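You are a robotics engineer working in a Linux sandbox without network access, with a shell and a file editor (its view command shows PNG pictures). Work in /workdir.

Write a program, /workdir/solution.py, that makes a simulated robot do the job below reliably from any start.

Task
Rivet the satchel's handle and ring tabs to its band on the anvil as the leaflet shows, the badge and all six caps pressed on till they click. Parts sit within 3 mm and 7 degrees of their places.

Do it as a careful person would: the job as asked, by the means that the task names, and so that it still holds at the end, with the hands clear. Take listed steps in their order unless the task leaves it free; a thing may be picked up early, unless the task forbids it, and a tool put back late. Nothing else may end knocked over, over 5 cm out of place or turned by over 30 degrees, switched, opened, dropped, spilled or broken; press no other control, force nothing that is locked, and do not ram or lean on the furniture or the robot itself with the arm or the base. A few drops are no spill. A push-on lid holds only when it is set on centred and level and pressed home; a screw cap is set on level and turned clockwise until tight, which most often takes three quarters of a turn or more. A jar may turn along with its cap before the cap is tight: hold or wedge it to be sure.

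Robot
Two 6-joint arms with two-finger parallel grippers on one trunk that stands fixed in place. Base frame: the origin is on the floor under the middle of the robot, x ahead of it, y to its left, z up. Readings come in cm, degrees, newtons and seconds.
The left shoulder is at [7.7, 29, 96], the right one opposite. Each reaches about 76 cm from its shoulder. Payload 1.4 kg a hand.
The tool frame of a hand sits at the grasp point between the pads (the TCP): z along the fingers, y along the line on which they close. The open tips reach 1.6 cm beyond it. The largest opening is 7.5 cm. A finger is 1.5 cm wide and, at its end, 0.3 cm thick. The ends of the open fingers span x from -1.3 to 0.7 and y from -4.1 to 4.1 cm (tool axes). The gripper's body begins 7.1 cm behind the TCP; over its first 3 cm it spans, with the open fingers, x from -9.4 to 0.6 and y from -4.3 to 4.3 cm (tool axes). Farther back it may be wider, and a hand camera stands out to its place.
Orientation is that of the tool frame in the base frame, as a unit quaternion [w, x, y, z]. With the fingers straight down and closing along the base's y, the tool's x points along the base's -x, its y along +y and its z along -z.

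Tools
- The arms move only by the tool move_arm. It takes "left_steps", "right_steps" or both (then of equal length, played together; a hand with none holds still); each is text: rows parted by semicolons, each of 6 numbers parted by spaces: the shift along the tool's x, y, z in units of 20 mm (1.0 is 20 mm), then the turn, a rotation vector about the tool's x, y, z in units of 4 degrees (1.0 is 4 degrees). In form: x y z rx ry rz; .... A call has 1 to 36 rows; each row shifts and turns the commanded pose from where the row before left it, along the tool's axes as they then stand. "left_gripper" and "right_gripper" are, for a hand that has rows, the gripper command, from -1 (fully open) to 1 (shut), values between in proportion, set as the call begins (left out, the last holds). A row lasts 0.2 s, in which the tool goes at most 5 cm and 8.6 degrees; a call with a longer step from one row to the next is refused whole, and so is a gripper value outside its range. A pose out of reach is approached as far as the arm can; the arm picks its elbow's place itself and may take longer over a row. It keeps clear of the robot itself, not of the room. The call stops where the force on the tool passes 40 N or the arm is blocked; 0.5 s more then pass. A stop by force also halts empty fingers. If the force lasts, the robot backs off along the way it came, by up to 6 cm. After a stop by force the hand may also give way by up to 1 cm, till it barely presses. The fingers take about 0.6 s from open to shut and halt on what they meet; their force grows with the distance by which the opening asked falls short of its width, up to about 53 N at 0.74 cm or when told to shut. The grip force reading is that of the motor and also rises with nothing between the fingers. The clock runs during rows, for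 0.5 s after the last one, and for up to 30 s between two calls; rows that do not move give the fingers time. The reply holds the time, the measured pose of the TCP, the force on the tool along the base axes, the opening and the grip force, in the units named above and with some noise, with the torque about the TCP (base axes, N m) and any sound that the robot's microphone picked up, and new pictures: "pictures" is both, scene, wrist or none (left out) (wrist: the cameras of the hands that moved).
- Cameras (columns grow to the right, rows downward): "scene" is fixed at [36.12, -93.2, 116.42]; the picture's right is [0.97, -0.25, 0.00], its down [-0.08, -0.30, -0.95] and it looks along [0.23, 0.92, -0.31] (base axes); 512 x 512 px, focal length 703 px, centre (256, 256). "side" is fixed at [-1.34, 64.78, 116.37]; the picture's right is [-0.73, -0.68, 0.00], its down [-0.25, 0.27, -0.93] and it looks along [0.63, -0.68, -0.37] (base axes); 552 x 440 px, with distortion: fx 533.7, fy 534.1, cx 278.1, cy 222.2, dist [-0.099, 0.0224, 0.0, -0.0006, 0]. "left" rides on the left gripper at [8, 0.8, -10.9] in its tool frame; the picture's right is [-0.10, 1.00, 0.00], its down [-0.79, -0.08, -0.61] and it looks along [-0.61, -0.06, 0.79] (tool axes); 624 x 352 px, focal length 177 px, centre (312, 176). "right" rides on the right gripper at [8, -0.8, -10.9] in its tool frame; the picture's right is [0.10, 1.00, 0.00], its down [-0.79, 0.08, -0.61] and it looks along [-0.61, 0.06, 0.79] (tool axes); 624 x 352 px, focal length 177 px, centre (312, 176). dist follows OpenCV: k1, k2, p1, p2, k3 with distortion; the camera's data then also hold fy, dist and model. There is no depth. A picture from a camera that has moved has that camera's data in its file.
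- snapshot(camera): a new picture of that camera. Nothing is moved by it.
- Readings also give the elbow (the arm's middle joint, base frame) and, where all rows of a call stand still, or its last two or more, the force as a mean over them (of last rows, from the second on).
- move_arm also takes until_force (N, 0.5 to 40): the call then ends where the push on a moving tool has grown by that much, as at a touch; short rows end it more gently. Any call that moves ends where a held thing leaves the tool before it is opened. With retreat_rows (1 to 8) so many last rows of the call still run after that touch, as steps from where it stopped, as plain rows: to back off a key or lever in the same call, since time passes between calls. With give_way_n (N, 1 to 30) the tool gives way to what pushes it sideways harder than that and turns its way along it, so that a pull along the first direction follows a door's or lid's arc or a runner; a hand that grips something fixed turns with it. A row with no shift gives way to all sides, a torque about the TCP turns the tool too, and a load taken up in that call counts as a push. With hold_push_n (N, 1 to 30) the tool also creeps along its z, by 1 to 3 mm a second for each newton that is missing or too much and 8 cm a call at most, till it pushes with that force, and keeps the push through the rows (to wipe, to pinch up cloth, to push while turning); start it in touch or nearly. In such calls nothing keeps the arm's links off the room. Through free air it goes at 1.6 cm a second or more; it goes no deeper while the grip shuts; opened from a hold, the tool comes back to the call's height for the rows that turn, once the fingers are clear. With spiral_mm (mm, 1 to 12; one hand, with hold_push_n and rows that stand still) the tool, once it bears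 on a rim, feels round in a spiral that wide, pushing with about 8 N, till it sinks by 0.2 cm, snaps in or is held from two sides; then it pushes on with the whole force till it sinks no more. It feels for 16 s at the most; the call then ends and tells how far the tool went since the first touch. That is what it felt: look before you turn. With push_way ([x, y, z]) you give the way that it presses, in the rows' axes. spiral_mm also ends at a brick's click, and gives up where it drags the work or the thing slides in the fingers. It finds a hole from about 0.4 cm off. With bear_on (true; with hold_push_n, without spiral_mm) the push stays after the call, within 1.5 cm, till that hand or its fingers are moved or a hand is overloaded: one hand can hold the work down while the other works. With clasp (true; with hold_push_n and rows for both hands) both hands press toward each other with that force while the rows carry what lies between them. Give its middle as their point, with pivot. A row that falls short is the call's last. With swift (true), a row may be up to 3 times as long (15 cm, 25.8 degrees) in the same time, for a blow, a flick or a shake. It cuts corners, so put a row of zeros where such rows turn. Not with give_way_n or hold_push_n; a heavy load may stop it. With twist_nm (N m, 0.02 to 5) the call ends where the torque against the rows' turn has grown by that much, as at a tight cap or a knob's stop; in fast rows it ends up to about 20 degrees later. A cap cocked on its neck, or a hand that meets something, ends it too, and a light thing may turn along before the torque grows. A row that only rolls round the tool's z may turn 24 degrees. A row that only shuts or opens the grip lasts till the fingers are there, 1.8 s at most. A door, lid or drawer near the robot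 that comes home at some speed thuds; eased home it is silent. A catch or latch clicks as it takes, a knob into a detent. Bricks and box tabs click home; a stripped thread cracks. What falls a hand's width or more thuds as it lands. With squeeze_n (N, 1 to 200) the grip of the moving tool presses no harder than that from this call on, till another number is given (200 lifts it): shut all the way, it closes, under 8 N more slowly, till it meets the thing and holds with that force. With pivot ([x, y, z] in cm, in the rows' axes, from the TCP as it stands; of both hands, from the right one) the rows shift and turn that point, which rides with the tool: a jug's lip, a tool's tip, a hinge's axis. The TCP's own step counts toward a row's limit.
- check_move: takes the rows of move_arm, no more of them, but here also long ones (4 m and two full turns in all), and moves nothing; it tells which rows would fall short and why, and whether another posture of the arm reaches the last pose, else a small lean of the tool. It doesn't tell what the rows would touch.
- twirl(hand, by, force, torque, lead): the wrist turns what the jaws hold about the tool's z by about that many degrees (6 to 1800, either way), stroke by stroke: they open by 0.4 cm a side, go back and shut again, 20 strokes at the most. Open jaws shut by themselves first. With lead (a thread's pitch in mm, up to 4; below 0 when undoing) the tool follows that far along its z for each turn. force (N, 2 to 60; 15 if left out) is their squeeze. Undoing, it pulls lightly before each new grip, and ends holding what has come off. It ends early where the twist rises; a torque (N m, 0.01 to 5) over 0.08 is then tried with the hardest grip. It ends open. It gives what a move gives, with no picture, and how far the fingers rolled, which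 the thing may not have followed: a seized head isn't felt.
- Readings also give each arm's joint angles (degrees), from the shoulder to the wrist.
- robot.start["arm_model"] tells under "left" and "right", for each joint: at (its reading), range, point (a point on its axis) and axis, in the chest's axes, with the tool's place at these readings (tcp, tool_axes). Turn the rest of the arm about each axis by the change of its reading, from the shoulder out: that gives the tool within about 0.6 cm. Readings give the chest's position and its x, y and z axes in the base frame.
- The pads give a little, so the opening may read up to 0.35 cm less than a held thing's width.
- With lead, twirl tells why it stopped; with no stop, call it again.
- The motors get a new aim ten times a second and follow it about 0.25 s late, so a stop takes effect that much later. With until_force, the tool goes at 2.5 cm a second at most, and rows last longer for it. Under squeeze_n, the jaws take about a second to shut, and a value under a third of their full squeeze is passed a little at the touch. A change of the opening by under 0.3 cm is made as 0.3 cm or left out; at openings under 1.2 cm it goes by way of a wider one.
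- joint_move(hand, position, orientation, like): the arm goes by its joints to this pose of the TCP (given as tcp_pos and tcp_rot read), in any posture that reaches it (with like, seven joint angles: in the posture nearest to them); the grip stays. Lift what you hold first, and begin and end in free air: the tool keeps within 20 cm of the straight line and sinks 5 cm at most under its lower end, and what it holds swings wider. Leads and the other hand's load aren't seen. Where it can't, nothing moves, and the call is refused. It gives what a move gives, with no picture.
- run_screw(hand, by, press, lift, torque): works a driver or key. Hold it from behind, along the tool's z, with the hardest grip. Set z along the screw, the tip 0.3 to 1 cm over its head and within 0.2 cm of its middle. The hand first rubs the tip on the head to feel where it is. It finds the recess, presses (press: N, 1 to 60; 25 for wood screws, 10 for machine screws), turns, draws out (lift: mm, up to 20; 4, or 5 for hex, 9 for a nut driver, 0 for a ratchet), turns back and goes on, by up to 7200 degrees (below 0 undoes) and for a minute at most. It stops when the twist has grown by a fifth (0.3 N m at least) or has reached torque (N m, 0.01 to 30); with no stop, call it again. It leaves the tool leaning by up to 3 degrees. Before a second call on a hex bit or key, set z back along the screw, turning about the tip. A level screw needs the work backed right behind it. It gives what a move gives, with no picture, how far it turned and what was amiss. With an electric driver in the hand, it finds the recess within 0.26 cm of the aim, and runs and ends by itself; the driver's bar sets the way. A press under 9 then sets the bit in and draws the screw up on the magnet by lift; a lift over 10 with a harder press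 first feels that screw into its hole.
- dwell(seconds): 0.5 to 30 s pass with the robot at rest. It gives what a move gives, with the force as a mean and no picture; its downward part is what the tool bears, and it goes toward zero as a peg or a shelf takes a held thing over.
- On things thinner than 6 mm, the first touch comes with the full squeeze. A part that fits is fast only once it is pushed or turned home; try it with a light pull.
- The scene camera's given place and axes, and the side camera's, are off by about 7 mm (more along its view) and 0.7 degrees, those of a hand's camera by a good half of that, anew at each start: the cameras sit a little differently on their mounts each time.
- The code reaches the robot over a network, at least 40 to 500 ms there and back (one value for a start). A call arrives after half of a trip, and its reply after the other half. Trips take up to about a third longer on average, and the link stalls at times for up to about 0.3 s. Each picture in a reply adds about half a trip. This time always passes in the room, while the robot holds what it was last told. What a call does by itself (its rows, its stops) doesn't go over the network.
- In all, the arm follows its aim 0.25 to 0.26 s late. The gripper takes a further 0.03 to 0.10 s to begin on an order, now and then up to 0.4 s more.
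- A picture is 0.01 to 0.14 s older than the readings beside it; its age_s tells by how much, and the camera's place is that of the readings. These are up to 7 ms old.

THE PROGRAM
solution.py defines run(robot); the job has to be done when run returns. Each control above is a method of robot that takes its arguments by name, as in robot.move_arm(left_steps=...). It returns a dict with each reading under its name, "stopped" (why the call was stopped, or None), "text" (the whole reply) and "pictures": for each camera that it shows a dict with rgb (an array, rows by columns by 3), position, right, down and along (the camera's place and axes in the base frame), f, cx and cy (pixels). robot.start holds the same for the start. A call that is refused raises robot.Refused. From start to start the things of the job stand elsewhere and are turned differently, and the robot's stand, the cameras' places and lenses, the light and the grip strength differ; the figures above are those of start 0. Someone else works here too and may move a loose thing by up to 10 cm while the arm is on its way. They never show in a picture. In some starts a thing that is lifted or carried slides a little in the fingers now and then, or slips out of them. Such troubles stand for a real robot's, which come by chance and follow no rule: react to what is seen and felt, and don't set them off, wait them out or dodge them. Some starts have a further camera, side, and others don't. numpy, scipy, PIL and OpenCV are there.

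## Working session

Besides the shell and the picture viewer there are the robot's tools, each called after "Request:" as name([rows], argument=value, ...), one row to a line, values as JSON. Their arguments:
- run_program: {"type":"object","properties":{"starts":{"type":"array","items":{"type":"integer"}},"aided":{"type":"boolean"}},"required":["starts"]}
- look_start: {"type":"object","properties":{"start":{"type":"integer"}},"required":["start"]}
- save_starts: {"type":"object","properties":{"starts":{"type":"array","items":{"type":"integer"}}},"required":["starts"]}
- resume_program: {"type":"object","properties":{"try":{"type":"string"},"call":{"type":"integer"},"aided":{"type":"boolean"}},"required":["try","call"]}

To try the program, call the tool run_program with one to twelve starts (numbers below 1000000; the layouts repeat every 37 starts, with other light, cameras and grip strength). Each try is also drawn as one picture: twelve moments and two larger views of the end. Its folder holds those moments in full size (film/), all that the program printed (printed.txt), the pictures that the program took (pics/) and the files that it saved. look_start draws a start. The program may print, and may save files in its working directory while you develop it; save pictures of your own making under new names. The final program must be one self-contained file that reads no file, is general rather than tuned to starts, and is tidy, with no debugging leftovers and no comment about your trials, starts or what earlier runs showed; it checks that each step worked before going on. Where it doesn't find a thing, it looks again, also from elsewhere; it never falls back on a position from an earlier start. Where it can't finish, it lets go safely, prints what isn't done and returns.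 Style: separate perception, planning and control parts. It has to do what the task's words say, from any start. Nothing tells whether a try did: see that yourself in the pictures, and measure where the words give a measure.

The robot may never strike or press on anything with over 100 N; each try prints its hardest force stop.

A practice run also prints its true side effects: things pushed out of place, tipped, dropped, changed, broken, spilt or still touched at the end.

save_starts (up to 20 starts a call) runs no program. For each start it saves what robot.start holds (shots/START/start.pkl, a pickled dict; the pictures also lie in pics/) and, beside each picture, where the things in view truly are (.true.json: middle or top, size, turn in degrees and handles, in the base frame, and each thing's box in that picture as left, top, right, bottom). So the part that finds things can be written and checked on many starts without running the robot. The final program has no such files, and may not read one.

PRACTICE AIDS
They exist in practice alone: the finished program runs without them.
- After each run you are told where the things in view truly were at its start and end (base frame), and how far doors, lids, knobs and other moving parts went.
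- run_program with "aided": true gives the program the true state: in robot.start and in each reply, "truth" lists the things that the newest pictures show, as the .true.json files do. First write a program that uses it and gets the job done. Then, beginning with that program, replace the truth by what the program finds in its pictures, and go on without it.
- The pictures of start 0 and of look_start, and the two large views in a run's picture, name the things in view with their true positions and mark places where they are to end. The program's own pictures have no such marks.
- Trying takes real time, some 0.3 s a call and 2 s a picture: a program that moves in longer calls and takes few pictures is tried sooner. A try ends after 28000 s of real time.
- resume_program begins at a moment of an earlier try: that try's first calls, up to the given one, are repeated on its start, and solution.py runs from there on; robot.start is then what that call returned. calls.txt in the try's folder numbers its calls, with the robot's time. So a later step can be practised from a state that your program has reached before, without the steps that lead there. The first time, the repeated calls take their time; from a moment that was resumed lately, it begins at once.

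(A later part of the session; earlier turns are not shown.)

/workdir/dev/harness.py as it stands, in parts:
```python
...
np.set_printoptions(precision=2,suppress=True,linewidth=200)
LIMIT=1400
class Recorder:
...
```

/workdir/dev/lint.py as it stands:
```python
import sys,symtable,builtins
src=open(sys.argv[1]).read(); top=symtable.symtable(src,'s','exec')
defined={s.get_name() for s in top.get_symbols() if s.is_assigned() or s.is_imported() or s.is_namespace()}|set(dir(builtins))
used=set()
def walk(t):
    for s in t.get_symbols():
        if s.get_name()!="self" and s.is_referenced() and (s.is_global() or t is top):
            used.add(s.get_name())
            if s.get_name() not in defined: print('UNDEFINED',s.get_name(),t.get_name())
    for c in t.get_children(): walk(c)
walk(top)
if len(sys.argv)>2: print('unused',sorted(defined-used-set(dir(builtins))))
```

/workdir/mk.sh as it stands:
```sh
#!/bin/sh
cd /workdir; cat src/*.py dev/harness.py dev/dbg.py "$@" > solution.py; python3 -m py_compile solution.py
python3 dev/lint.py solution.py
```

Request:
run_program(starts=[288,289,290,291,292,293,294,295,296,297,298,299])

```text
start 288: the program ran to its end; ended at 3801 s after 1053 calls; force stops 0; side effects: none; picture: runs/064_start288/film.png
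truly, at the start (base frame, cm): stiffening strip middle [43.7, 35.8, 76.1], turned 14.0 degrees; leather band middle [45.3, 29.3, 76.2], turned 14.0 degrees; rivet post middle [41.4, 11.8, 74.8], turned 180.0 degrees; rivet post middle [27.2, -18.5, 74.8], turned 52.0 degrees; rivet post middle [30.2, -5.9, 74.8], turned 99.0 degrees; rivet post middle [29.2, -15.6, 74.8], turned -33.0 degrees; rivet post middle [56.7, -18.1, 74.8], turned 172.0 degrees; rivet post middle [53.9, 4.4, 74.8], turned 169.0 degrees; leather handle middle [59.3, -3.3, 76.7], turned -103.0 degrees; ring tab middle [49.1, 46.8, 75.5], turned 121.0 degrees; ring tab middle [30.0, 4.1, 75.5], turned 93.0 degrees; rivet cap middle [41.3, 19.9, 74.5], turned -58.0 degrees; rivet cap middle [53.3, -11.7, 74.5], turned 170.0 degrees; rivet cap middle [39.7, -6.3, 74.5], turned 7.0 degrees; rivet cap middle [53.9, 10.0, 74.5], turned -73.0 degrees; rivet cap middle [45.5, 16.9, 75.3], turned 156.0 degrees
truly, at the end (base frame, cm): stiffening strip middle [47.5, 9.0, 76.7], turned -90.0 degrees; leather band middle [47.0, 25.9, 76.0], turned -6.0 degrees; rivet post middle [47.4, 18.6, 77.2], turned -81.0 degrees; rivet post middle [47.5, 21.1, 77.2], turned -168.0 degrees; rivet post middle [47.6, -3.1, 77.2], turned 139.0 degrees; leather handle middle [59.3, -3.3, 76.7], turned -103.0 degrees; ring tab middle [49.1, 46.8, 75.5], turned 121.0 degrees; ring tab middle [30.0, 4.1, 75.5], turned 93.0 degrees; rivet cap middle [41.3, 19.9, 74.5], turned -58.0 degrees; rivet cap middle [53.3, -11.7, 74.5], turned 170.0 degrees; rivet cap middle [39.7, -6.3, 74.5], turned 7.0 degrees; rivet cap middle [61.9, 10.3, 74.5], turned -100.0 degrees; rivet cap middle [41.6, -0.9, 74.5], turned 141.0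 degrees; rivet cap middle [35.5, -6.8, 74.5], turned -169.0 degrees; oval badge middle [36.7, 3.2, 75.6], turned -78.0 degrees; thumb nut middle [38.5, 51.0, 75.1], turned -90.0 degrees
Stopped: the band at 0.0 cm from the anvil's middle does not stay in its place.
Not done: the strip at 0.0 cm from the anvil's middle.
Not done: the band at 0.0 cm from the anvil's middle.
Not done: the badge at 0.0 cm from the anvil's middle.
Not done: the ring tab at 12.1 cm from the anvil's middle.
Not done: the ring tab at -12.1 cm from the anvil's middle.
Not done: the handle at 0.0 cm from the anvil's middle.
Not done: the cap at 12.1 cm from the anvil's middle.
Not done: the cap at -12.1 cm from the anvil's middle.
Not done: the cap at -9.6 cm from the anvil's middle.
Not done: the cap at -7.5 cm from the anvil's middle.
Not done: the cap at 7.5 cm from the anvil's middle.
Not done: the cap at 9.6 cm from the anvil's middle.

start 289: the program ran to its end; ended at 1206 s after 415 calls; force stops 1, the hardest at 44 N; side effects: none; picture: runs/064_start289/film.png
truly, at the start (base frame, cm): stiffening strip middle [38.1, 37.9, 76.1], turned -3.0 degrees; leather band middle [37.8, 31.2, 76.2], turned -3.0 degrees; rivet post middle [25.3, 8.3, 74.8], turned 178.0 degrees; rivet post middle [25.5, -6.7, 74.8], turned 41.0 degrees; rivet post middle [59.1, 6.9, 74.8], turned 89.0 degrees; rivet post middle [41.8, -10.1, 76.0], turned -127.0 degrees; leather handle middle [51.4, 12.3, 76.7], turned -103.0 degrees; ring tab middle [30.1, 22.4, 75.5], turned 12.0 degrees; ring tab middle [27.7, 15.2, 75.5], turned -27.0 degrees; rivet cap middle [58.6, -12.5, 74.5], turned 48.0 degrees; rivet cap middle [34.3, -3.5, 74.5], turned 101.0 degrees; rivet cap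 middle [29.0, -6.7, 74.5], turned 174.0 degrees; rivet cap middle [29.7, 5.3, 74.5], turned -51.0 degrees; rivet cap middle [24.1, -17.5, 74.5], turned -50.0 degrees; rivet cap middle [50.3, -1.1, 74.5], turned -12.0 degrees; oval badge middle [27.8, -1.0, 75.6], turned -111.0 degrees
truly, at the end (base frame, cm): stiffening strip middle [46.2, 9.1, 75.2], turned -91.0 degrees; leather band middle [45.4, 9.0, 76.7], turned -94.0 degrees; rivet post middle [44.7, 18.7, 75.2], turned -41.0 degrees; rivet post middle [44.6, 16.3, 75.2], turned 83.0 degrees; rivet post middle [45.3, -0.4, 75.2], turned 57.0 degrees; rivet post middle [44.7, -3.2, 75.6], turned -21.0 degrees; leather handle middle [51.4, 12.3, 76.7], turned -103.0 degrees; ring tab middle [30.1, 22.4, 75.5], turned 12.0 degrees; ring tab middle [27.7, 15.2, 75.5], turned -27.0 degrees; rivet cap middle [58.6, -12.5, 74.5], turned 48.0 degrees; rivet cap middle [34.3, -3.5, 74.5], turned 101.0 degrees; rivet cap middle [29.0, -6.7, 74.5], turned 174.0 degrees; rivet cap middle [29.7, 5.3, 74.5], turned -51.0 degrees; rivet cap middle [24.1, -17.5, 74.5], turned -50.0 degrees; rivet cap middle [50.3, -1.1, 74.5], turned -12.0 degrees; oval badge middle [45.4, 9.0, 77.0], turned -94.0 degrees
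Stopped: the band has come off the anvil.
Not done: the post at 12.1 cm from the anvil's middle.
Not done: the post at 9.6 cm from the anvil's middle.
Not done: the post at 7.5 cm from the anvil's middle.
Not done: the post at -12.1 cm from the anvil's middle.
Not done: the post at -9.6 cm from the anvil's middle.
Not done: the post at -7.5 cm from the anvil's middle.
Not done: the strip at 0.0 cm from the anvil's middle.
Not done: the band at 0.0 cm from the anvil's middle.
Not done: the badge at 0.0 cm from the anvil's middle.
Not done: the ring tab at 12.1 cm from the anvil's middle.
Not done: the ring tab at -12.1 cm from the anvil's middle.
Not done: the handle at 0.0 cm from the anvil's middle.
Not done: the cap at 12.1 cm from the anvil's middle.
Not done: the cap at -12.1 cm from the anvil's middle.
Not done: the cap at -9.6 cm from the anvil's middle.
Not done: the cap at -7.5 cm from the anvil's middle.
Not done: the cap at 7.5 cm from the anvil's middle.
Not done: the cap at 9.6 cm from the anvil's middle.

start 290: the program ran to its end; ended at 2179 s after 759 calls; force stops 0; side effects: none; picture: runs/064_start290/film.png
truly, at the start (base frame, cm): stiffening strip middle [56.6, 34.8, 76.1], turned 14.0 degrees; leather band middle [58.3, 28.3, 76.2], turned 14.0 degrees; rivet post middle [46.7, 13.8, 74.8], turned 84.0 degrees; rivet post middle [38.9, -19.8, 74.8], turned -55.0 degrees; rivet post middle [49.3, 15.2, 74.8], turned 71.0 degrees; rivet post middle [69.1, -3.8, 74.8], turned 136.0 degrees; rivet post middle [41.7, 18.3, 74.8], turned -134.0 degrees; rivet post middle [41.3, -5.8, 74.8], turned 83.0 degrees; leather handle middle [71.3, 10.0, 76.7], turned -87.0 degrees; ring tab middle [64.1, -1.3, 75.5], turned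 87.0 degrees; ring tab middle [66.3, 7.4, 75.5], turned 86.0 degrees; rivet cap middle [52.1, 7.7, 74.5], turned 43.0 degrees; rivet cap middle [49.1, -10.5, 75.7], turned 57.0 degrees; rivet cap middle [53.3, 16.4, 74.5], turned 144.0 degrees; rivet cap middle [47.0, -2.0, 74.5], turned 35.0 degrees; rivet cap middle [50.6, -3.6, 74.5], turned 129.0 degrees
truly, at the end (base frame, cm): stiffening strip middle [57.5, 9.0, 76.7], turned -90.0 degrees; leather band middle [57.5, 9.0, 76.9], turned -90.0 degrees; rivet post middle [57.4, 16.5, 77.2], turned 170.0 degrees; rivet post middle [57.4, -0.7, 77.2], turned -12.0 degrees; rivet post middle [57.5, 1.5, 77.2], turned 102.0 degrees; rivet post middle [57.4, 18.6, 77.2], turned 146.0 degrees; leather handle middle [57.4, 9.0, 79.7], turned -90.0 degrees; ring tab middle [57.5, -3.5, 78.6], turned -90.0 degrees; ring tab middle [57.6, 21.6, 78.6], turned 90.0 degrees; rivet cap middle [57.5, 21.1, 78.0], turned 53.0 degrees; rivet cap middle [57.4, 18.6, 78.0], turned 58.0 degrees; rivet cap middle [57.4, 16.5, 78.0], turned 69.0 degrees; rivet cap middle [57.4, -0.7, 78.0], turned 80.0 degrees; rivet cap middle [57.5, 1.5, 78.0], turned 113.0 degrees; rivet cap middle [57.6, -3.1, 78.0], turned -56.0 degrees; oval badge middle [57.5, 9.0, 77.2], turned -90.0 degrees

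start 291: the program ran to its end; ended at 1241 s after 337 calls; force stops 0; side effects: none; picture: runs/064_start291/film.png
truly, at the start (base frame, cm): stiffening strip middle [43.2, 38.7, 76.1], turned 0.0 degrees; leather band middle [43.2, 32.0, 76.2], turned 0.0 degrees; rivet post middle [54.4, 4.3, 75.6], turned 58.0 degrees; rivet post middle [63.7, -14.7, 74.8], turned 146.0 degrees; rivet post middle [60.0, -7.3, 74.8], turned 23.0 degrees; rivet post middle [69.6, -1.2, 74.8], turned -127.0 degrees; rivet post middle [50.1, -21.5, 76.0], turned -89.0 degrees; rivet post middle [49.9, -7.6, 74.8], turned -44.0 degrees; leather handle middle [59.4, 9.5, 76.7], turned -89.0 degrees; ring tab middle [34.8, 21.1, 75.5], turned -86.0 degrees; ring tab middle [67.7, 8.6, 75.5], turned -149.0 degrees; rivet cap middle [56.9, -20.7, 75.7], turned -35.0 degrees; rivet cap middle [40.0, -3.6, 74.5], turned 28.0 degrees; rivet cap middle [54.8, -2.9, 75.3], turned 175.0 degrees; rivet cap middle [36.2, 4.2, 74.5], turned -167.0 degrees; rivet cap middle [54.2, 12.7, 75.3], turned -77.0 degrees
truly, at the end (base frame, cm): stiffening strip middle [43.2, 38.7, 76.1], turned 0.0 degrees; leather band middle [43.2, 32.0, 76.2], turned 0.0 degrees; rivet post middle [54.4, 4.3, 75.6], turned 58.0 degrees; rivet post middle [63.7, -14.7, 74.8], turned 146.0 degrees; rivet post middle [60.0, -7.3, 74.8], turned 23.0 degrees; rivet post middle [69.6, -1.2, 74.8], turned -127.0 degrees; rivet post middle [51.3, -16.2, 75.9], turned -141.0 degrees; rivet post middle [49.9, -7.6, 74.8], turned -44.0 degrees; leather handle middle [59.4, 9.5, 76.7], turned -89.0 degrees; ring tab middle [34.8, 21.1, 75.5], turned -86.0 degrees; ring tab middle [67.7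, 8.6, 75.5], turned -149.0 degrees; rivet cap middle [56.9, -20.7, 75.7], turned -35.0 degrees; rivet cap middle [40.0, -3.6, 74.5], turned 28.0 degrees; rivet cap middle [36.6, 11.0, 74.5], turned -111.0 degrees; rivet cap middle [36.2, 4.2, 74.5], turned -167.0 degrees; rivet cap middle [40.5, 5.0, 74.5], turned -92.0 degrees
Stopped: a post is not where it should be.
Not done: the post at 12.1 cm from the anvil's middle.
Not done: the post at 9.6 cm from the anvil's middle.
Not done: the post at 7.5 cm from the anvil's middle.
Not done: the post at -12.1 cm from the anvil's middle.
Not done: the post at -9.6 cm from the anvil's middle.
Not done: the post at -7.5 cm from the anvil's middle.
Not done: the strip at 0.0 cm from the anvil's middle.
Not done: the band at 0.0 cm from the anvil's middle.
Not done: the badge at 0.0 cm from the anvil's middle.
Not done: the ring tab at 12.1 cm from the anvil's middle.
Not done: the ring tab at -12.1 cm from the anvil's middle.
Not done: the handle at 0.0 cm from the anvil's middle.
Not done: the cap at 12.1 cm from the anvil's middle.
Not done: the cap at -12.1 cm from the anvil's middle.
Not done: the cap at -9.6 cm from the anvil's middle.
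Not done: the cap at -7.5 cm from the anvil's middle.
Not done: the cap at 7.5 cm from the anvil's middle.
Not done: the cap at 9.6 cm from the anvil's middle.

start 292: the program ran to its end; ended at 2439 s after 801 calls; force stops 0; side effects: none; picture: runs/064_start292/film.png
truly, at the start (base frame, cm): stiffening strip middle [39.4, 30.0, 76.1], turned -7.0 degrees; leather band middle [38.7, 23.3, 76.2], turned -7.0 degrees; rivet post middle [22.4, 7.1, 74.8], turned -104.0 degrees; rivet post middle [53.2, -25.2, 74.8], turned 16.0 degrees; rivet post middle [48.8, -22.7, 74.8], turned -144.0 degrees; rivet post middle [44.2, 11.4, 75.6], turned 60.0 degrees; rivet post middle [57.3, -19.7, 74.8], turned -160.0 degrees; rivet post middle [28.4, -8.4, 74.8], turned -74.0 degrees; leather handle middle [62.7, 4.4, 76.7], turned 93.0 degrees; ring tab middle [36.5, 8.9, 75.5], turned -126.0 degrees; ring tab middle [28.9, 7.3, 75.5], turned -113.0 degrees; rivet cap middle [28.6, 1.2, 74.5], turned -118.0 degrees; rivet cap middle [30.3, -12.5, 74.5], turned 173.0 degrees; rivet cap middle [26.1, -4.7, 74.5], turned -113.0 degrees; rivet cap middle [26.1, -21.9, 74.5], turned 174.0 degrees; rivet cap middle [54.3, -8.8, 74.5], turned -123.0 degrees
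truly, at the end (base frame, cm): stiffening strip middle [42.4, -1.0, 76.7], turned -90.0 degrees; leather band middle [42.5, -1.0, 76.9], turned -90.0 degrees; rivet post middle [42.4, -8.5, 77.2], turned -124.0 degrees; rivet post middle [42.4, 11.1, 77.2], turned 104.0 degrees; rivet post middle [42.5, -10.7, 77.2], turned -78.0 degrees; rivet post middle [42.4, 8.5, 77.2], turned 38.0 degrees; leather handle middle [42.5, -1.0, 79.7], turned 90.0 degrees; ring tab middle [42.4, 11.7, 78.6], turned 89.0 degrees; ring tab middle [42.5, -13.6, 78.6], turned -92.0 degrees; rivet cap middle [42.4, 11.1, 78.0], turned -131.0 degrees; rivet cap middle [42.5, -10.7, 78.0], turned 127.0 degrees; rivet cap middle [42.4, 6.5, 78.0], turned -128.0 degrees; rivet cap middle [42.4, 8.5, 78.0], turned -126.0 degrees; rivet cap middle [42.4, -8.5, 78.0], turned -75.0 degrees; rivet cap middle [42.5, -13.2, 78.0], turned 15.0 degrees; oval badge middle [42.5, -1.0, 77.2], turned -90.0 degrees

start 293: the program ran to its end; ended at 4050 s after 1264 calls; force stops 0; side effects: none; picture: runs/064_start293/film.png
truly, at the start (base frame, cm): stiffening strip middle [36.1, 24.8, 76.1], turned -15.0 degrees; leather band middle [34.3, 18.3, 76.2], turned -15.0 degrees; rivet post middle [33.8, -38.4, 74.8], turned -156.0 degrees; rivet post middle [24.5, -22.9, 74.8], turned 89.0 degrees; rivet post middle [32.1, -13.8, 74.8], turned -54.0 degrees; rivet post middle [43.2, -6.0, 74.8], turned -113.0 degrees; rivet post middle [35.8, -7.2, 75.6], turned 159.0 degrees; rivet post middle [19.6, -17.2, 74.8], turned 25.0 degrees; leather handle middle [52.1, -17.6, 76.7], turned 94.0 degrees; ring tab middle [50.2, -2.7, 75.5], turned 63.0 degrees; ring tab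 middle [45.3, -10.1, 75.5], turned -84.0 degrees; rivet cap middle [22.2, -8.0, 74.5], turned 32.0 degrees; rivet cap middle [31.2, -9.2, 74.5], turned -49.0 degrees; rivet cap middle [21.0, -29.9, 74.5], turned 78.0 degrees; rivet cap middle [30.1, 0.7, 74.5], turned 167.0 degrees; rivet cap middle [35.7, -16.3, 75.3], turned -73.0 degrees
truly, at the end (base frame, cm): stiffening strip middle [36.0, 24.9, 76.1], turned -15.0 degrees; leather band middle [34.3, 18.3, 76.2], turned -15.0 degrees; rivet post middle [37.5, 6.1, 77.2], turned 35.0 degrees; rivet post middle [27.8, 7.8, 74.8], turned -85.0 degrees; rivet post middle [33.7, -13.7, 74.4], turned 10.0 degrees; rivet post middle [37.4, 1.5, 77.2], turned -108.0 degrees; rivet post middle [37.4, 3.6, 77.2], turned 44.0 degrees; rivet post middle [28.3, -12.6, 74.4], turned 123.0 degrees; leather handle middle [52.1, -17.6, 76.7], turned 94.0 degrees; ring tab middle [50.2, -2.7, 75.5], turned 63.0 degrees; ring tab middle [45.3, -10.1, 75.5], turned -84.0 degrees; rivet cap middle [22.2, -8.0, 74.5], turned 32.0 degrees; rivet cap middle [31.2, -9.2, 74.5], turned -49.0 degrees; rivet cap middle [21.0, -29.9, 74.5], turned 78.0 degrees; rivet cap middle [30.1, 0.7, 74.5], turned 167.0 degrees; rivet cap middle [31.6, -4.2, 74.5], turned -118.0 degrees
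Stopped: the post at 12.1 cm from the anvil's middle does not stay in its place.
Not done: the post at 12.1 cm from the anvil's middle.
Not done: the post at 9.6 cm from the anvil's middle.
Not done: the post at 7.5 cm from the anvil's middle.
Not done: the post at -12.1 cm from the anvil's middle.
Not done: the post at -9.6 cm from the anvil's middle.
Not done: the post at -7.5 cm from the anvil's middle.
Not done: the strip at 0.0 cm from the anvil's middle.
Not done: the band at 0.0 cm from the anvil's middle.
Not done: the badge at 0.0 cm from the anvil's middle.
Not done: the ring tab at 12.1 cm from the anvil's middle.
Not done: the ring tab at -12.1 cm from the anvil's middle.
Not done: the handle at 0.0 cm from the anvil's middle.
Not done: the cap at 12.1 cm from the anvil's middle.
Not done: the cap at -12.1 cm from the anvil's middle.
Not done: the cap at -9.6 cm from the anvil's middle.
Not done: the cap at -7.5 cm from the anvil's middle.
Not done: the cap at 7.5 cm from the anvil's middle.
Not done: the cap at 9.6 cm from the anvil's middle.

start 294: the program ran to its end; ended at 2071 s after 734 calls; force stops 0; side effects: none; picture: runs/064_start294/film.png
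truly, at the start (base frame, cm): stiffening strip middle [41.3, 22.6, 76.1], turned 16.0 degrees; leather band middle [43.2, 16.2, 76.2], turned 16.0 degrees; rivet post middle [53.0, -10.7, 74.4], turned 105.0 degrees; rivet post middle [37.9, -8.9, 74.8], turned 131.0 degrees; rivet post middle [51.3, -33.4, 74.8], turned 23.0 degrees; rivet post middle [63.4, -16.5, 74.8], turned 16.0 degrees; rivet post middle [46.6, -31.5, 76.0], turned 123.0 degrees; rivet post middle [44.9, -22.5, 74.4], turned -20.0 degrees; leather handle middle [55.3, -17.4, 76.7], turned 92.0 degrees; ring tab middle [53.7, 2.7, 75.5], turned 5.0 degrees; ring tab middle [64.4, -21.0, 75.5], turned -95.0 degrees; rivet cap middle [29.1, -5.6, 74.5], turned -40.0 degrees; rivet cap middle [56.8, -2.7, 74.5], turned -102.0 degrees; rivet cap middle [62.0, -33.0, 74.5], turned -22.0 degrees; rivet cap middle [61.0, -0.3, 74.5], turned 132.0 degrees; rivet cap middle [28.8, -21.6, 74.5], turned 62.0 degrees
truly, at the end (base frame, cm): stiffening strip middle [47.4, -6.0, 76.7], turned -90.0 degrees; leather band middle [47.5, -6.0, 76.9], turned -90.0 degrees; rivet post middle [47.4, 6.1, 77.2], turned -85.0 degrees; rivet post middle [47.4, 3.5, 77.2], turned -146.0 degrees; rivet post middle [47.5, -15.7, 77.2], turned 130.0 degrees; rivet post middle [47.4, -13.6, 77.2], turned -76.0 degrees; rivet post middle [47.5, -18.1, 77.2], turned -136.0 degrees; rivet post middle [47.4, 1.4, 77.2], turned 108.0 degrees; leather handle middle [47.5, -6.0, 79.7], turned 90.0 degrees; ring tab middle [47.4, 6.6, 78.6], turned 93.0 degrees; ring tab middle [47.4, -18.7, 78.6], turned -92.0 degrees; rivet cap middle [47.4, 6.1, 78.0], turned 157.0 degrees; rivet cap middle [47.4, 1.4, 78.0], turned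 -102.0 degrees; rivet cap middle [47.5, -15.7, 78.0], turned -23.0 degrees; rivet cap middle [47.4, 3.5, 78.0], turned 132.0 degrees; rivet cap middle [47.4, -13.6, 78.0], turned -43.0 degrees

start 295: the program ran to its end; ended at 1902 s after 664 calls; force stops 0; side effects: none; picture: runs/064_start295/film.png
truly, at the start (base frame, cm): stiffening strip middle [35.6, 35.8, 76.1], turned 13.0 degrees; leather band middle [37.1, 29.3, 76.2], turned 13.0 degrees; rivet post middle [35.6, 13.4, 74.8], turned -55.0 degrees; rivet post middle [26.1, 3.5, 74.8], turned -44.0 degrees; leather handle middle [57.4, 4.0, 76.7], turned 94.0 degrees; ring tab middle [26.3, -6.0, 75.5], turned 113.0 degrees; ring tab middle [29.5, 19.5, 75.5], turned 27.0 degrees; rivet cap middle [49.7, 6.3, 74.5], turned -118.0 degrees; rivet cap middle [51.5, -0.7, 74.5], turned -21.0 degrees; rivet cap middle [25.2, -19.8, 74.5], turned 117.0 degrees; rivet cap middle [35.0, -6.6, 74.5], turned -84.0 degrees; oval badge middle [35.9, -1.5, 75.6], turned -70.0 degrees; strap rest middle [36.4, 32.4, 75.0], turned -77.0 degrees; rivet block middle [37.0, -15.5, 74.6], turned -90.0 degrees; badge rest middle [35.9, -1.5, 74.7], turned -70.0 degrees; thumb nut middle [33.5, 51.0, 75.1], turned -90.0 degrees
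truly, at the end (base frame, cm): stiffening strip middle [42.4, 9.0, 76.7], turned -90.0 degrees; leather band middle [42.4, 9.0, 76.9], turned -90.0 degrees; leather handle middle [42.4, 8.9, 79.7], turned 90.0 degrees; ring tab middle [42.5, -3.6, 78.6], turned -90.0 degrees; ring tab middle [42.5, 21.7, 78.6], turned 91.0 degrees; rivet cap middle [42.4, -3.1, 78.0], turned -117.0 degrees; rivet cap middle [42.4, 1.4, 78.0], turned -125.0 degrees; rivet cap middle [42.4, 18.6, 78.0], turned -22.0 degrees; rivet cap middle [42.4, 16.4, 78.0], turned 132.0 degrees; rivet cap middle [42.4, 21.1, 78.0], turned -22.0 degrees; rivet cap middle [42.4, -0.7, 78.0], turned -5.0 degrees; oval badge middle [42.4, 9.0, 77.2], turned -90.0 degrees; thumb nut middle [33.5, 51.0, 75.1], turned -90.0 degrees; strap rest middle [36.4, 32.4, 75.0], turned -77.0 degrees; thumb nut middle [33.5, 57.0, 75.1], turned -90.0 degrees; well lid middle [46.5, 54.0, 74.8], turned -94.0 degrees

start 296: the program ran to its end; ended at 2405 s after 804 calls; force stops 0; side effects: none; picture: runs/064_start296/film.png
truly, at the start (base frame, cm): stiffening strip middle [53.3, 29.8, 76.1], turned 10.0 degrees; leather band middle [54.5, 23.2, 76.2], turned 10.0 degrees; rivet post middle [62.4, -20.1, 74.8], turned 134.0 degrees; rivet post middle [44.4, -18.9, 74.8], turned -88.0 degrees; rivet post middle [56.7, -24.3, 74.4], turned -106.0 degrees; rivet post middle [60.8, -13.7, 74.8], turned -179.0 degrees; rivet post middle [34.7, -8.2, 74.8], turned 99.0 degrees; rivet post middle [66.5, -17.4, 74.8], turned -147.0 degrees; leather handle middle [69.7, 3.1, 76.7], turned 72.0 degrees; ring tab middle [39.9, 12.7, 75.5], turned -160.0 degrees; ring tab middle [57.7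, 5.5, 75.5], turned 96.0 degrees; rivet cap middle [69.0, -24.1, 74.5], turned -178.0 degrees; rivet cap middle [48.4, 8.0, 74.6], turned -87.0 degrees; rivet cap middle [33.7, -24.8, 74.5], turned -141.0 degrees; rivet cap middle [47.6, 2.9, 74.5], turned 72.0 degrees; rivet cap middle [61.2, -6.9, 74.5], turned -24.0 degrees
truly, at the end (base frame, cm): stiffening strip middle [52.5, -1.0, 76.7], turned -90.0 degrees; leather band middle [52.5, -0.9, 76.9], turned -90.0 degrees; rivet post middle [52.6, 6.5, 77.2], turned 144.0 degrees; rivet post middle [52.4, -8.5, 77.2], turned -146.0 degrees; rivet post middle [52.6, 8.6, 77.2], turned -166.0 degrees; rivet post middle [52.6, 11.1, 77.2], turned 97.0 degrees; leather handle middle [52.5, -0.9, 79.7], turned 90.0 degrees; ring tab middle [52.4, -13.5, 78.6], turned -90.0 degrees; ring tab middle [52.7, 11.7, 78.6], turned 89.0 degrees; rivet cap middle [52.6, 8.6, 78.0], turned -43.0 degrees; rivet cap middle [52.6, 11.1, 78.0], turned 118.0 degrees; rivet cap middle [52.4, -8.5, 78.0], turned -173.0 degrees; rivet cap middle [52.4, -10.6, 78.0], turned 147.0 degrees; rivet cap middle [52.6, 6.5, 78.0], turned -9.0 degrees; rivet cap middle [52.4, -13.1, 78.0], turned -61.0 degrees; oval badge middle [52.5, -0.9, 77.2], turned -91.0 degrees

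start 297: the program ran to its end; ended at 4542 s after 1498 calls; force stops 0; side effects: none; picture: runs/064_start297/film.png
truly, at the start (base frame, cm): stiffening strip middle [39.6, 39.3, 76.1], turned -16.0 degrees; leather band middle [37.7, 32.9, 76.2], turned -16.0 degrees; rivet post middle [28.6, -3.8, 74.8], turned -11.0 degrees; rivet post middle [57.0, -7.9, 74.8], turned -157.0 degrees; rivet post middle [40.7, -0.2, 75.6], turned 157.0 degrees; rivet post middle [30.0, -8.4, 74.8], turned 174.0 degrees; rivet post middle [42.1, -17.5, 76.0], turned -40.0 degrees; rivet post middle [33.2, -22.5, 74.8], turned 103.0 degrees; leather handle middle [53.7, 6.5, 76.7], turned -79.0 degrees; ring tab middle [28.2, 14.6, 75.5], turned 175.0 degrees; ring tab middle [36.6, 18.2, 75.5], turned -143.0 degrees; rivet cap middle [55.5, -13.6, 74.5], turned -126.0 degrees; rivet cap middle [25.2, 1.6, 74.5], turned -20.0 degrees; rivet cap middle [25.8, -19.1, 74.5], turned 176.0 degrees; rivet cap middle [36.2, -3.9, 74.6], turned -112.0 degrees; rivet cap middle [50.3, -13.1, 74.5], turned 94.0 degrees
truly, at the end (base frame, cm): stiffening strip middle [42.5, 9.0, 76.7], turned -90.0 degrees; leather band middle [42.5, 9.0, 76.9], turned -90.0 degrees; rivet post middle [42.4, 18.6, 77.2], turned 77.0 degrees; rivet post middle [42.5, -0.7, 77.2], turned -78.0 degrees; rivet post middle [42.5, 21.1, 77.2], turned 146.0 degrees; rivet post middle [42.5, 16.4, 77.2], turned -101.0 degrees; leather handle middle [42.5, 9.0, 79.7], turned -90.0 degrees; ring tab middle [42.5, -3.8, 78.6], turned -90.0 degrees; ring tab middle [42.5, 21.6, 78.6], turned 90.0 degrees; rivet cap middle [42.5, -0.7, 78.0], turned 171.0 degrees; rivet cap middle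 [42.5, 1.5, 78.0], turned -82.0 degrees; rivet cap middle [42.5, 16.4, 78.0], turned -153.0 degrees; rivet cap middle [42.4, 18.6, 78.0], turned 1.0 degrees; rivet cap middle [42.5, -3.2, 78.0], turned 80.0 degrees; rivet cap middle [42.5, 21.1, 78.0], turned -126.0 degrees; oval badge middle [42.5, 9.0, 77.2], turned -90.0 degrees

start 298: the program ran to its end; ended at 1908 s after 715 calls; force stops 0; side effects: none; picture: runs/064_start298/film.png
truly, at the start (base frame, cm): stiffening strip middle [52.0, 33.8, 76.1], turned -11.0 degrees; leather band middle [50.8, 27.2, 76.2], turned -11.0 degrees; rivet post middle [28.2, -23.4, 74.8], turned 49.0 degrees; rivet post middle [39.4, 8.6, 74.8], turned 150.0 degrees; rivet post middle [57.7, -5.7, 74.8], turned -100.0 degrees; rivet post middle [36.3, -7.2, 74.4], turned -166.0 degrees; rivet post middle [37.1, 11.9, 74.8], turned 11.0 degrees; rivet post middle [56.4, -12.5, 74.8], turned -6.0 degrees; leather handle middle [59.9, 9.1, 76.7], turned 99.0 degrees; ring tab middle [44.4, 45.1, 75.5], turned 173.0 degrees; ring tab middle [30.3, 1.9, 75.5], turned -156.0 degrees; rivet cap middle [63.5, -15.2, 74.5], turned 33.0 degrees; rivet cap middle [39.4, 15.5, 74.5], turned 86.0 degrees; rivet cap middle [39.4, -3.7, 74.5], turned -141.0 degrees; rivet cap middle [29.1, -18.8, 74.5], turned -139.0 degrees; rivet cap middle [53.2, 15.8, 74.5], turned 25.0 degrees
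truly, at the end (base frame, cm): stiffening strip middle [47.4, 9.0, 76.7], turned -90.0 degrees; leather band middle [47.4, 9.0, 76.9], turned -90.0 degrees; rivet post middle [47.4, -3.1, 77.2], turned -68.0 degrees; rivet post middle [47.4, 18.6, 77.2], turned -129.0 degrees; rivet post middle [47.4, 1.5, 77.2], turned -135.0 degrees; rivet post middle [47.4, 16.5, 77.2], turned -144.0 degrees; rivet post middle [47.4, 21.1, 77.2], turned 101.0 degrees; rivet post middle [47.5, -0.6, 77.2], turned -34.0 degrees; leather handle middle [47.4, 9.0, 79.7], turned 90.0 degrees; ring tab middle [47.5, 21.5, 78.6], turned 90.0 degrees; ring tab middle [47.4, -3.6, 78.6], turned -90.0 degrees; rivet cap middle [47.4, 18.6, 78.0], turned 168.0 degrees; rivet cap middle [47.4, 21.1, 78.0], turned 127.0 degrees; rivet cap middle [47.4, -3.1, 78.0], turned 86.0 degrees; rivet cap middle [47.4, 1.5, 78.0], turned -76.0 degrees; rivet cap middle [47.5, -0.6, 78.0], turned 98.0 degrees

start 299: the program ran to its end; ended at 1801 s after 664 calls; force stops 0; side effects: none; picture: runs/064_start299/film.png
truly, at the start (base frame, cm): stiffening strip middle [48.4, 37.7, 76.1], turned -6.0 degrees; leather band middle [47.7, 31.0, 76.2], turned -6.0 degrees; rivet post middle [35.2, 5.2, 74.8], turned -50.0 degrees; rivet post middle [52.8, -17.9, 74.8], turned 135.0 degrees; rivet post middle [45.5, -13.8, 76.0], turned -56.0 degrees; rivet post middle [31.9, 18.6, 74.8], turned 95.0 degrees; rivet post middle [41.0, 2.4, 74.8], turned 20.0 degrees; rivet post middle [41.4, -1.2, 74.8], turned -60.0 degrees; leather handle middle [64.1, -4.9, 76.7], turned 89.0 degrees; ring tab middle [28.3, -9.8, 75.5], turned 38.0 degrees; ring tab middle [42.6,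 19.5, 75.5], turned 164.0 degrees; rivet cap middle [55.7, 7.1, 74.5], turned 13.0 degrees; rivet cap middle [34.7, -4.2, 74.5], turned 111.0 degrees; rivet cap middle [45.0, -1.7, 75.3], turned -75.0 degrees; rivet cap middle [58.9, 10.4, 74.5], turned -16.0 degrees; rivet cap middle [30.2, -17.2, 74.5], turned 115.0 degrees
truly, at the end (base frame, cm): stiffening strip middle [47.5, 8.9, 76.7], turned -90.0 degrees; leather band middle [47.5, 8.9, 76.9], turned -90.0 degrees; rivet post middle [47.5, 21.0, 77.2], turned 34.0 degrees; rivet post middle [47.4, -3.2, 77.2], turned 45.0 degrees; rivet post middle [47.4, 1.5, 77.2], turned -140.0 degrees; rivet post middle [47.5, 18.5, 77.2], turned 102.0 degrees; rivet post middle [47.5, 16.4, 77.2], turned 33.0 degrees; leather handle middle [47.5, 8.9, 79.7], turned 90.0 degrees; ring tab middle [47.4, -3.7, 78.6], turned -90.0 degrees; ring tab middle [47.5, 21.5, 78.6], turned 90.0 degrees; rivet cap middle [47.5, 18.5, 78.0], turned -60.0 degrees; rivet cap middle [47.5, 21.0, 78.0], turned -174.0 degrees; rivet cap middle [47.4, -3.2, 78.0], turned -164.0 degrees; rivet cap middle [47.5, 16.4, 78.0], turned -92.0 degrees; rivet cap middle [47.4, 1.5, 78.0], turned 145.0 degrees; rivet cap middle [47.5, -0.7, 78.0], turned -26.0 degrees
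```

```bash
cd /workdir; ls runs/064_start291 runs/064_start291/pics | head -30; cat runs/064_start291/pics/$(ls runs/064_start291/pics | grep json | tail -1); tail -5 runs/064_start291/calls.txt; for r in 288 289 291 293; do ls runs/064_start$r/pics | grep -c png; done
```

```text
runs/064_start291:
calls.txt
film
film.png
pics
printed.txt
solution.py

runs/064_start291/pics:
000_left.json
000_left.png
000_right.json
000_right.png
000_scene.json
000_scene.png
000_side.json
000_side.png
002_right.json
002_right.png
004_right.json
004_right.png
005_right.json
005_right.png
007_right.json
007_right.png
008_right.json
008_right.png
010_right.json
010_right.png
011_right.json
{"position": [43.07, 5.28, 83.51], "right": [0.1481, 0.9876, 0.0522], "down": [0.4259, -0.1113, 0.8979], "along": [0.8926, -0.1108, -0.437], "f": 176.9, "cx": 312.0, "cy": 176.0, "age_s": 0.124}333 1228.2 s move_arm
334 1231.0 s move_arm
335 1233.0 s move_arm
336 1235.3 s move_arm
337 1240.9 s move_arm
507
156
140
465
```

View /workdir/runs/064_start291/film.png

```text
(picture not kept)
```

```bash
cd /workdir; sed -i 's/^LIMIT=1400/LIMIT=620/' dev/harness.py; ./mk.sh; wc -l solution.py
```

```text
3013 solution.py
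```

Request:
run_program(starts=[288,289,291,293])

```text
start 288: the program ran to its end; ended at 1725 s after 621 calls; force stops 0; side effects: none; picture: runs/065_start288/film.png
truly, at the start (base frame, cm): stiffening strip middle [43.7, 35.8, 76.1], turned 14.0 degrees; leather band middle [45.3, 29.3, 76.2], turned 14.0 degrees; rivet post middle [41.4, 11.8, 74.8], turned 180.0 degrees; rivet post middle [27.2, -18.5, 74.8], turned 52.0 degrees; rivet post middle [30.2, -5.9, 74.8], turned 99.0 degrees; rivet post middle [29.2, -15.6, 74.8], turned -33.0 degrees; rivet post middle [56.7, -18.1, 74.8], turned 172.0 degrees; rivet post middle [53.9, 4.4, 74.8], turned 169.0 degrees; leather handle middle [59.3, -3.3, 76.7], turned -103.0 degrees; ring tab middle [49.1, 46.8, 75.5], turned 121.0 degrees; ring tab middle [30.0, 4.1, 75.5], turned 93.0 degrees; rivet cap middle [41.3, 19.9, 74.5], turned -58.0 degrees; rivet cap middle [53.3, -11.7, 74.5], turned 170.0 degrees; rivet cap middle [39.7, -6.3, 74.5], turned 7.0 degrees; rivet cap middle [53.9, 10.0, 74.5], turned -73.0 degrees; rivet cap middle [45.5, 16.9, 75.3], turned 156.0 degrees
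truly, at the end (base frame, cm): stiffening strip middle [47.4, 8.9, 76.7], turned -90.0 degrees; leather band middle [47.4, 8.9, 76.9], turned -90.0 degrees; rivet post middle [47.4, 21.0, 77.2], turned -79.0 degrees; rivet post middle [47.4, 1.4, 77.2], turned 146.0 degrees; rivet post middle [47.4, 18.5, 77.2], turned -170.0 degrees; rivet post middle [47.4, -0.7, 77.2], turned 169.0 degrees; rivet post middle [47.4, -3.2, 77.2], turned 146.0 degrees; leather handle middle [47.4, 8.9, 79.7], turned -90.0 degrees; ring tab middle [47.3, -3.7, 78.6], turned -91.0 degrees; ring tab middle [47.5, 21.5, 78.6], turned 89.0 degrees; rivet cap middle [41.3, 19.9, 74.5], turned -58.0 degrees; rivet cap middle [53.3, -11.7, 74.5], turned 170.0 degrees; rivet cap middle [39.7, -6.3, 74.5], turned 7.0 degrees; rivet cap middle [53.9, 10.0, 74.5], turned -73.0 degrees; rivet cap middle [41.8, -1.0, 74.5], turned 141.0 degrees; rivet cap middle [47.4, 21.0, 78.0], turned 56.0 degrees

start 289: the program ran to its end; ended at 1712 s after 623 calls; force stops 0; side effects: none; picture: runs/065_start289/film.png
truly, at the start (base frame, cm): stiffening strip middle [38.1, 37.9, 76.1], turned -3.0 degrees; leather band middle [37.8, 31.2, 76.2], turned -3.0 degrees; rivet post middle [25.3, 8.3, 74.8], turned 178.0 degrees; rivet post middle [25.5, -6.7, 74.8], turned 41.0 degrees; rivet post middle [59.1, 6.9, 74.8], turned 89.0 degrees; rivet post middle [41.8, -10.1, 76.0], turned -127.0 degrees; leather handle middle [51.4, 12.3, 76.7], turned -103.0 degrees; ring tab middle [30.1, 22.4, 75.5], turned 12.0 degrees; ring tab middle [27.7, 15.2, 75.5], turned -27.0 degrees; rivet cap middle [58.6, -12.5, 74.5], turned 48.0 degrees; rivet cap middle [34.3, -3.5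, 74.5], turned 101.0 degrees; rivet cap middle [29.0, -6.7, 74.5], turned 174.0 degrees; rivet cap middle [29.7, 5.3, 74.5], turned -51.0 degrees; rivet cap middle [24.1, -17.5, 74.5], turned -50.0 degrees; rivet cap middle [50.3, -1.1, 74.5], turned -12.0 degrees; oval badge middle [27.8, -1.0, 75.6], turned -111.0 degrees
truly, at the end (base frame, cm): stiffening strip middle [42.5, 9.0, 76.7], turned -90.0 degrees; leather band middle [42.4, 9.0, 76.9], turned -90.0 degrees; rivet post middle [42.5, -0.6, 77.2], turned 136.0 degrees; rivet post middle [42.4, 1.4, 77.2], turned -15.0 degrees; rivet post middle [42.5, -3.1, 77.2], turned -42.0 degrees; leather handle middle [42.4, 9.0, 79.7], turned -90.0 degrees; ring tab middle [42.4, 21.6, 78.6], turned 90.0 degrees; ring tab middle [42.5, -3.7, 78.6], turned -89.0 degrees; rivet cap middle [42.4, 1.4, 78.0], turned 93.0 degrees; rivet cap middle [42.5, -3.1, 78.0], turned 133.0 degrees; rivet cap middle [42.5, -0.6, 78.0], turned -128.0 degrees; rivet cap middle [42.5, 21.1, 78.0], turned -21.0 degrees; rivet cap middle [24.1, -17.5, 74.5], turned -50.0 degrees; rivet cap middle [47.5, 0.3, 74.5], turned 140.0 degrees; oval badge middle [42.4, 9.0, 77.2], turned -90.0 degrees; thumb nut middle [33.5, 51.0, 75.1], turned -90.0 degrees

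start 291: the program ran to its end; ended at 1746 s after 621 calls; force stops 0; side effects: none; picture: runs/065_start291/film.png
truly, at the start (base frame, cm): stiffening strip middle [43.2, 38.7, 76.1], turned 0.0 degrees; leather band middle [43.2, 32.0, 76.2], turned 0.0 degrees; rivet post middle [54.4, 4.3, 75.6], turned 58.0 degrees; rivet post middle [63.7, -14.7, 74.8], turned 146.0 degrees; rivet post middle [60.0, -7.3, 74.8], turned 23.0 degrees; rivet post middle [69.6, -1.2, 74.8], turned -127.0 degrees; rivet post middle [50.1, -21.5, 76.0], turned -89.0 degrees; rivet post middle [49.9, -7.6, 74.8], turned -44.0 degrees; leather handle middle [59.4, 9.5, 76.7], turned -89.0 degrees; ring tab middle [34.8, 21.1, 75.5], turned -86.0 degrees; ring tab middle [67.7, 8.6, 75.5], turned -149.0 degrees; rivet cap middle [56.9, -20.7, 75.7], turned -35.0 degrees; rivet cap middle [40.0, -3.6, 74.5], turned 28.0 degrees; rivet cap middle [54.8, -2.9, 75.3], turned 175.0 degrees; rivet cap middle [36.2, 4.2, 74.5], turned -167.0 degrees; rivet cap middle [54.2, 12.7, 75.3], turned -77.0 degrees
truly, at the end (base frame, cm): stiffening strip middle [52.4, 9.1, 76.7], turned 90.0 degrees; leather band middle [52.4, 9.0, 76.9], turned 90.0 degrees; rivet post middle [52.4, -3.1, 77.2], turned 14.0 degrees; leather handle middle [52.4, 8.9, 79.7], turned -90.0 degrees; ring tab middle [52.5, 21.7, 78.6], turned 91.0 degrees; ring tab middle [52.4, -3.6, 78.6], turned -89.0 degrees; rivet cap middle [56.9, -20.7, 75.7], turned -35.0 degrees; rivet cap middle [34.7, -10.9, 74.5], turned 25.0 degrees; rivet cap middle [40.6, 5.0, 74.5], turned 159.0 degrees; rivet cap middle [36.2, 4.2, 74.5], turned -167.0 degrees; rivet cap middle [36.6, 1.0, 74.5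], turned -91.0 degrees; rivet cap middle [40.2, 8.8, 74.5], turned 12.0 degrees; oval badge middle [52.4, 9.0, 77.2], turned -90.0 degrees; strap rest middle [43.2, 35.2, 75.0], turned -90.0 degrees; thumb nut middle [43.5, 51.0, 75.1], turned -90.0 degrees; thumb nut middle [43.5, 57.0, 75.1], turned -90.0 degrees

start 293: the program ran to its end; ended at 1953 s after 621 calls; force stops 0; side effects: none; picture: runs/065_start293/film.png
truly, at the start (base frame, cm): stiffening strip middle [36.1, 24.8, 76.1], turned -15.0 degrees; leather band middle [34.3, 18.3, 76.2], turned -15.0 degrees; rivet post middle [33.8, -38.4, 74.8], turned -156.0 degrees; rivet post middle [24.5, -22.9, 74.8], turned 89.0 degrees; rivet post middle [32.1, -13.8, 74.8], turned -54.0 degrees; rivet post middle [43.2, -6.0, 74.8], turned -113.0 degrees; rivet post middle [35.8, -7.2, 75.6], turned 159.0 degrees; rivet post middle [19.6, -17.2, 74.8], turned 25.0 degrees; leather handle middle [52.1, -17.6, 76.7], turned 94.0 degrees; ring tab middle [50.2, -2.7, 75.5], turned 63.0 degrees; ring tab middle [45.3, -10.1, 75.5], turned -84.0 degrees; rivet cap middle [22.2, -8.0, 74.5], turned 32.0 degrees; rivet cap middle [31.2, -9.2, 74.5], turned -49.0 degrees; rivet cap middle [21.0, -29.9, 74.5], turned 78.0 degrees; rivet cap middle [30.1, 0.7, 74.5], turned 167.0 degrees; rivet cap middle [35.7, -16.3, 75.3], turned -73.0 degrees
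truly, at the end (base frame, cm): stiffening strip middle [37.5, -6.0, 76.7], turned -90.0 degrees; leather band middle [37.4, -6.0, 76.9], turned -90.0 degrees; rivet post middle [37.5, -18.2, 77.2], turned -52.0 degrees; rivet post middle [37.4, -15.7, 77.2], turned -164.0 degrees; rivet post middle [37.5, 3.5, 77.2], turned -167.0 degrees; rivet post middle [37.5, 1.4, 77.2], turned 37.0 degrees; rivet post middle [37.4, -13.6, 77.2], turned 130.0 degrees; leather handle middle [37.4, -6.1, 79.7], turned 90.0 degrees; ring tab middle [37.5, 6.7, 78.6], turned 90.0 degrees; ring tab middle [37.4, -18.7, 78.6], turned -90.0 degrees; rivet cap middle [22.2, -8.0, 74.5], turned 32.0 degrees; rivet cap middle [31.2, -9.2, 74.5], turned -49.0 degrees; rivet cap middle [21.0, -29.9, 74.5], turned 78.0 degrees; rivet cap middle [37.5, -18.2, 78.0], turned 168.0 degrees; rivet cap middle [37.4, 6.1, 78.0], turned -103.0 degrees; rivet cap middle [37.2, -29.2, 75.7], turned 178.0 degrees
```

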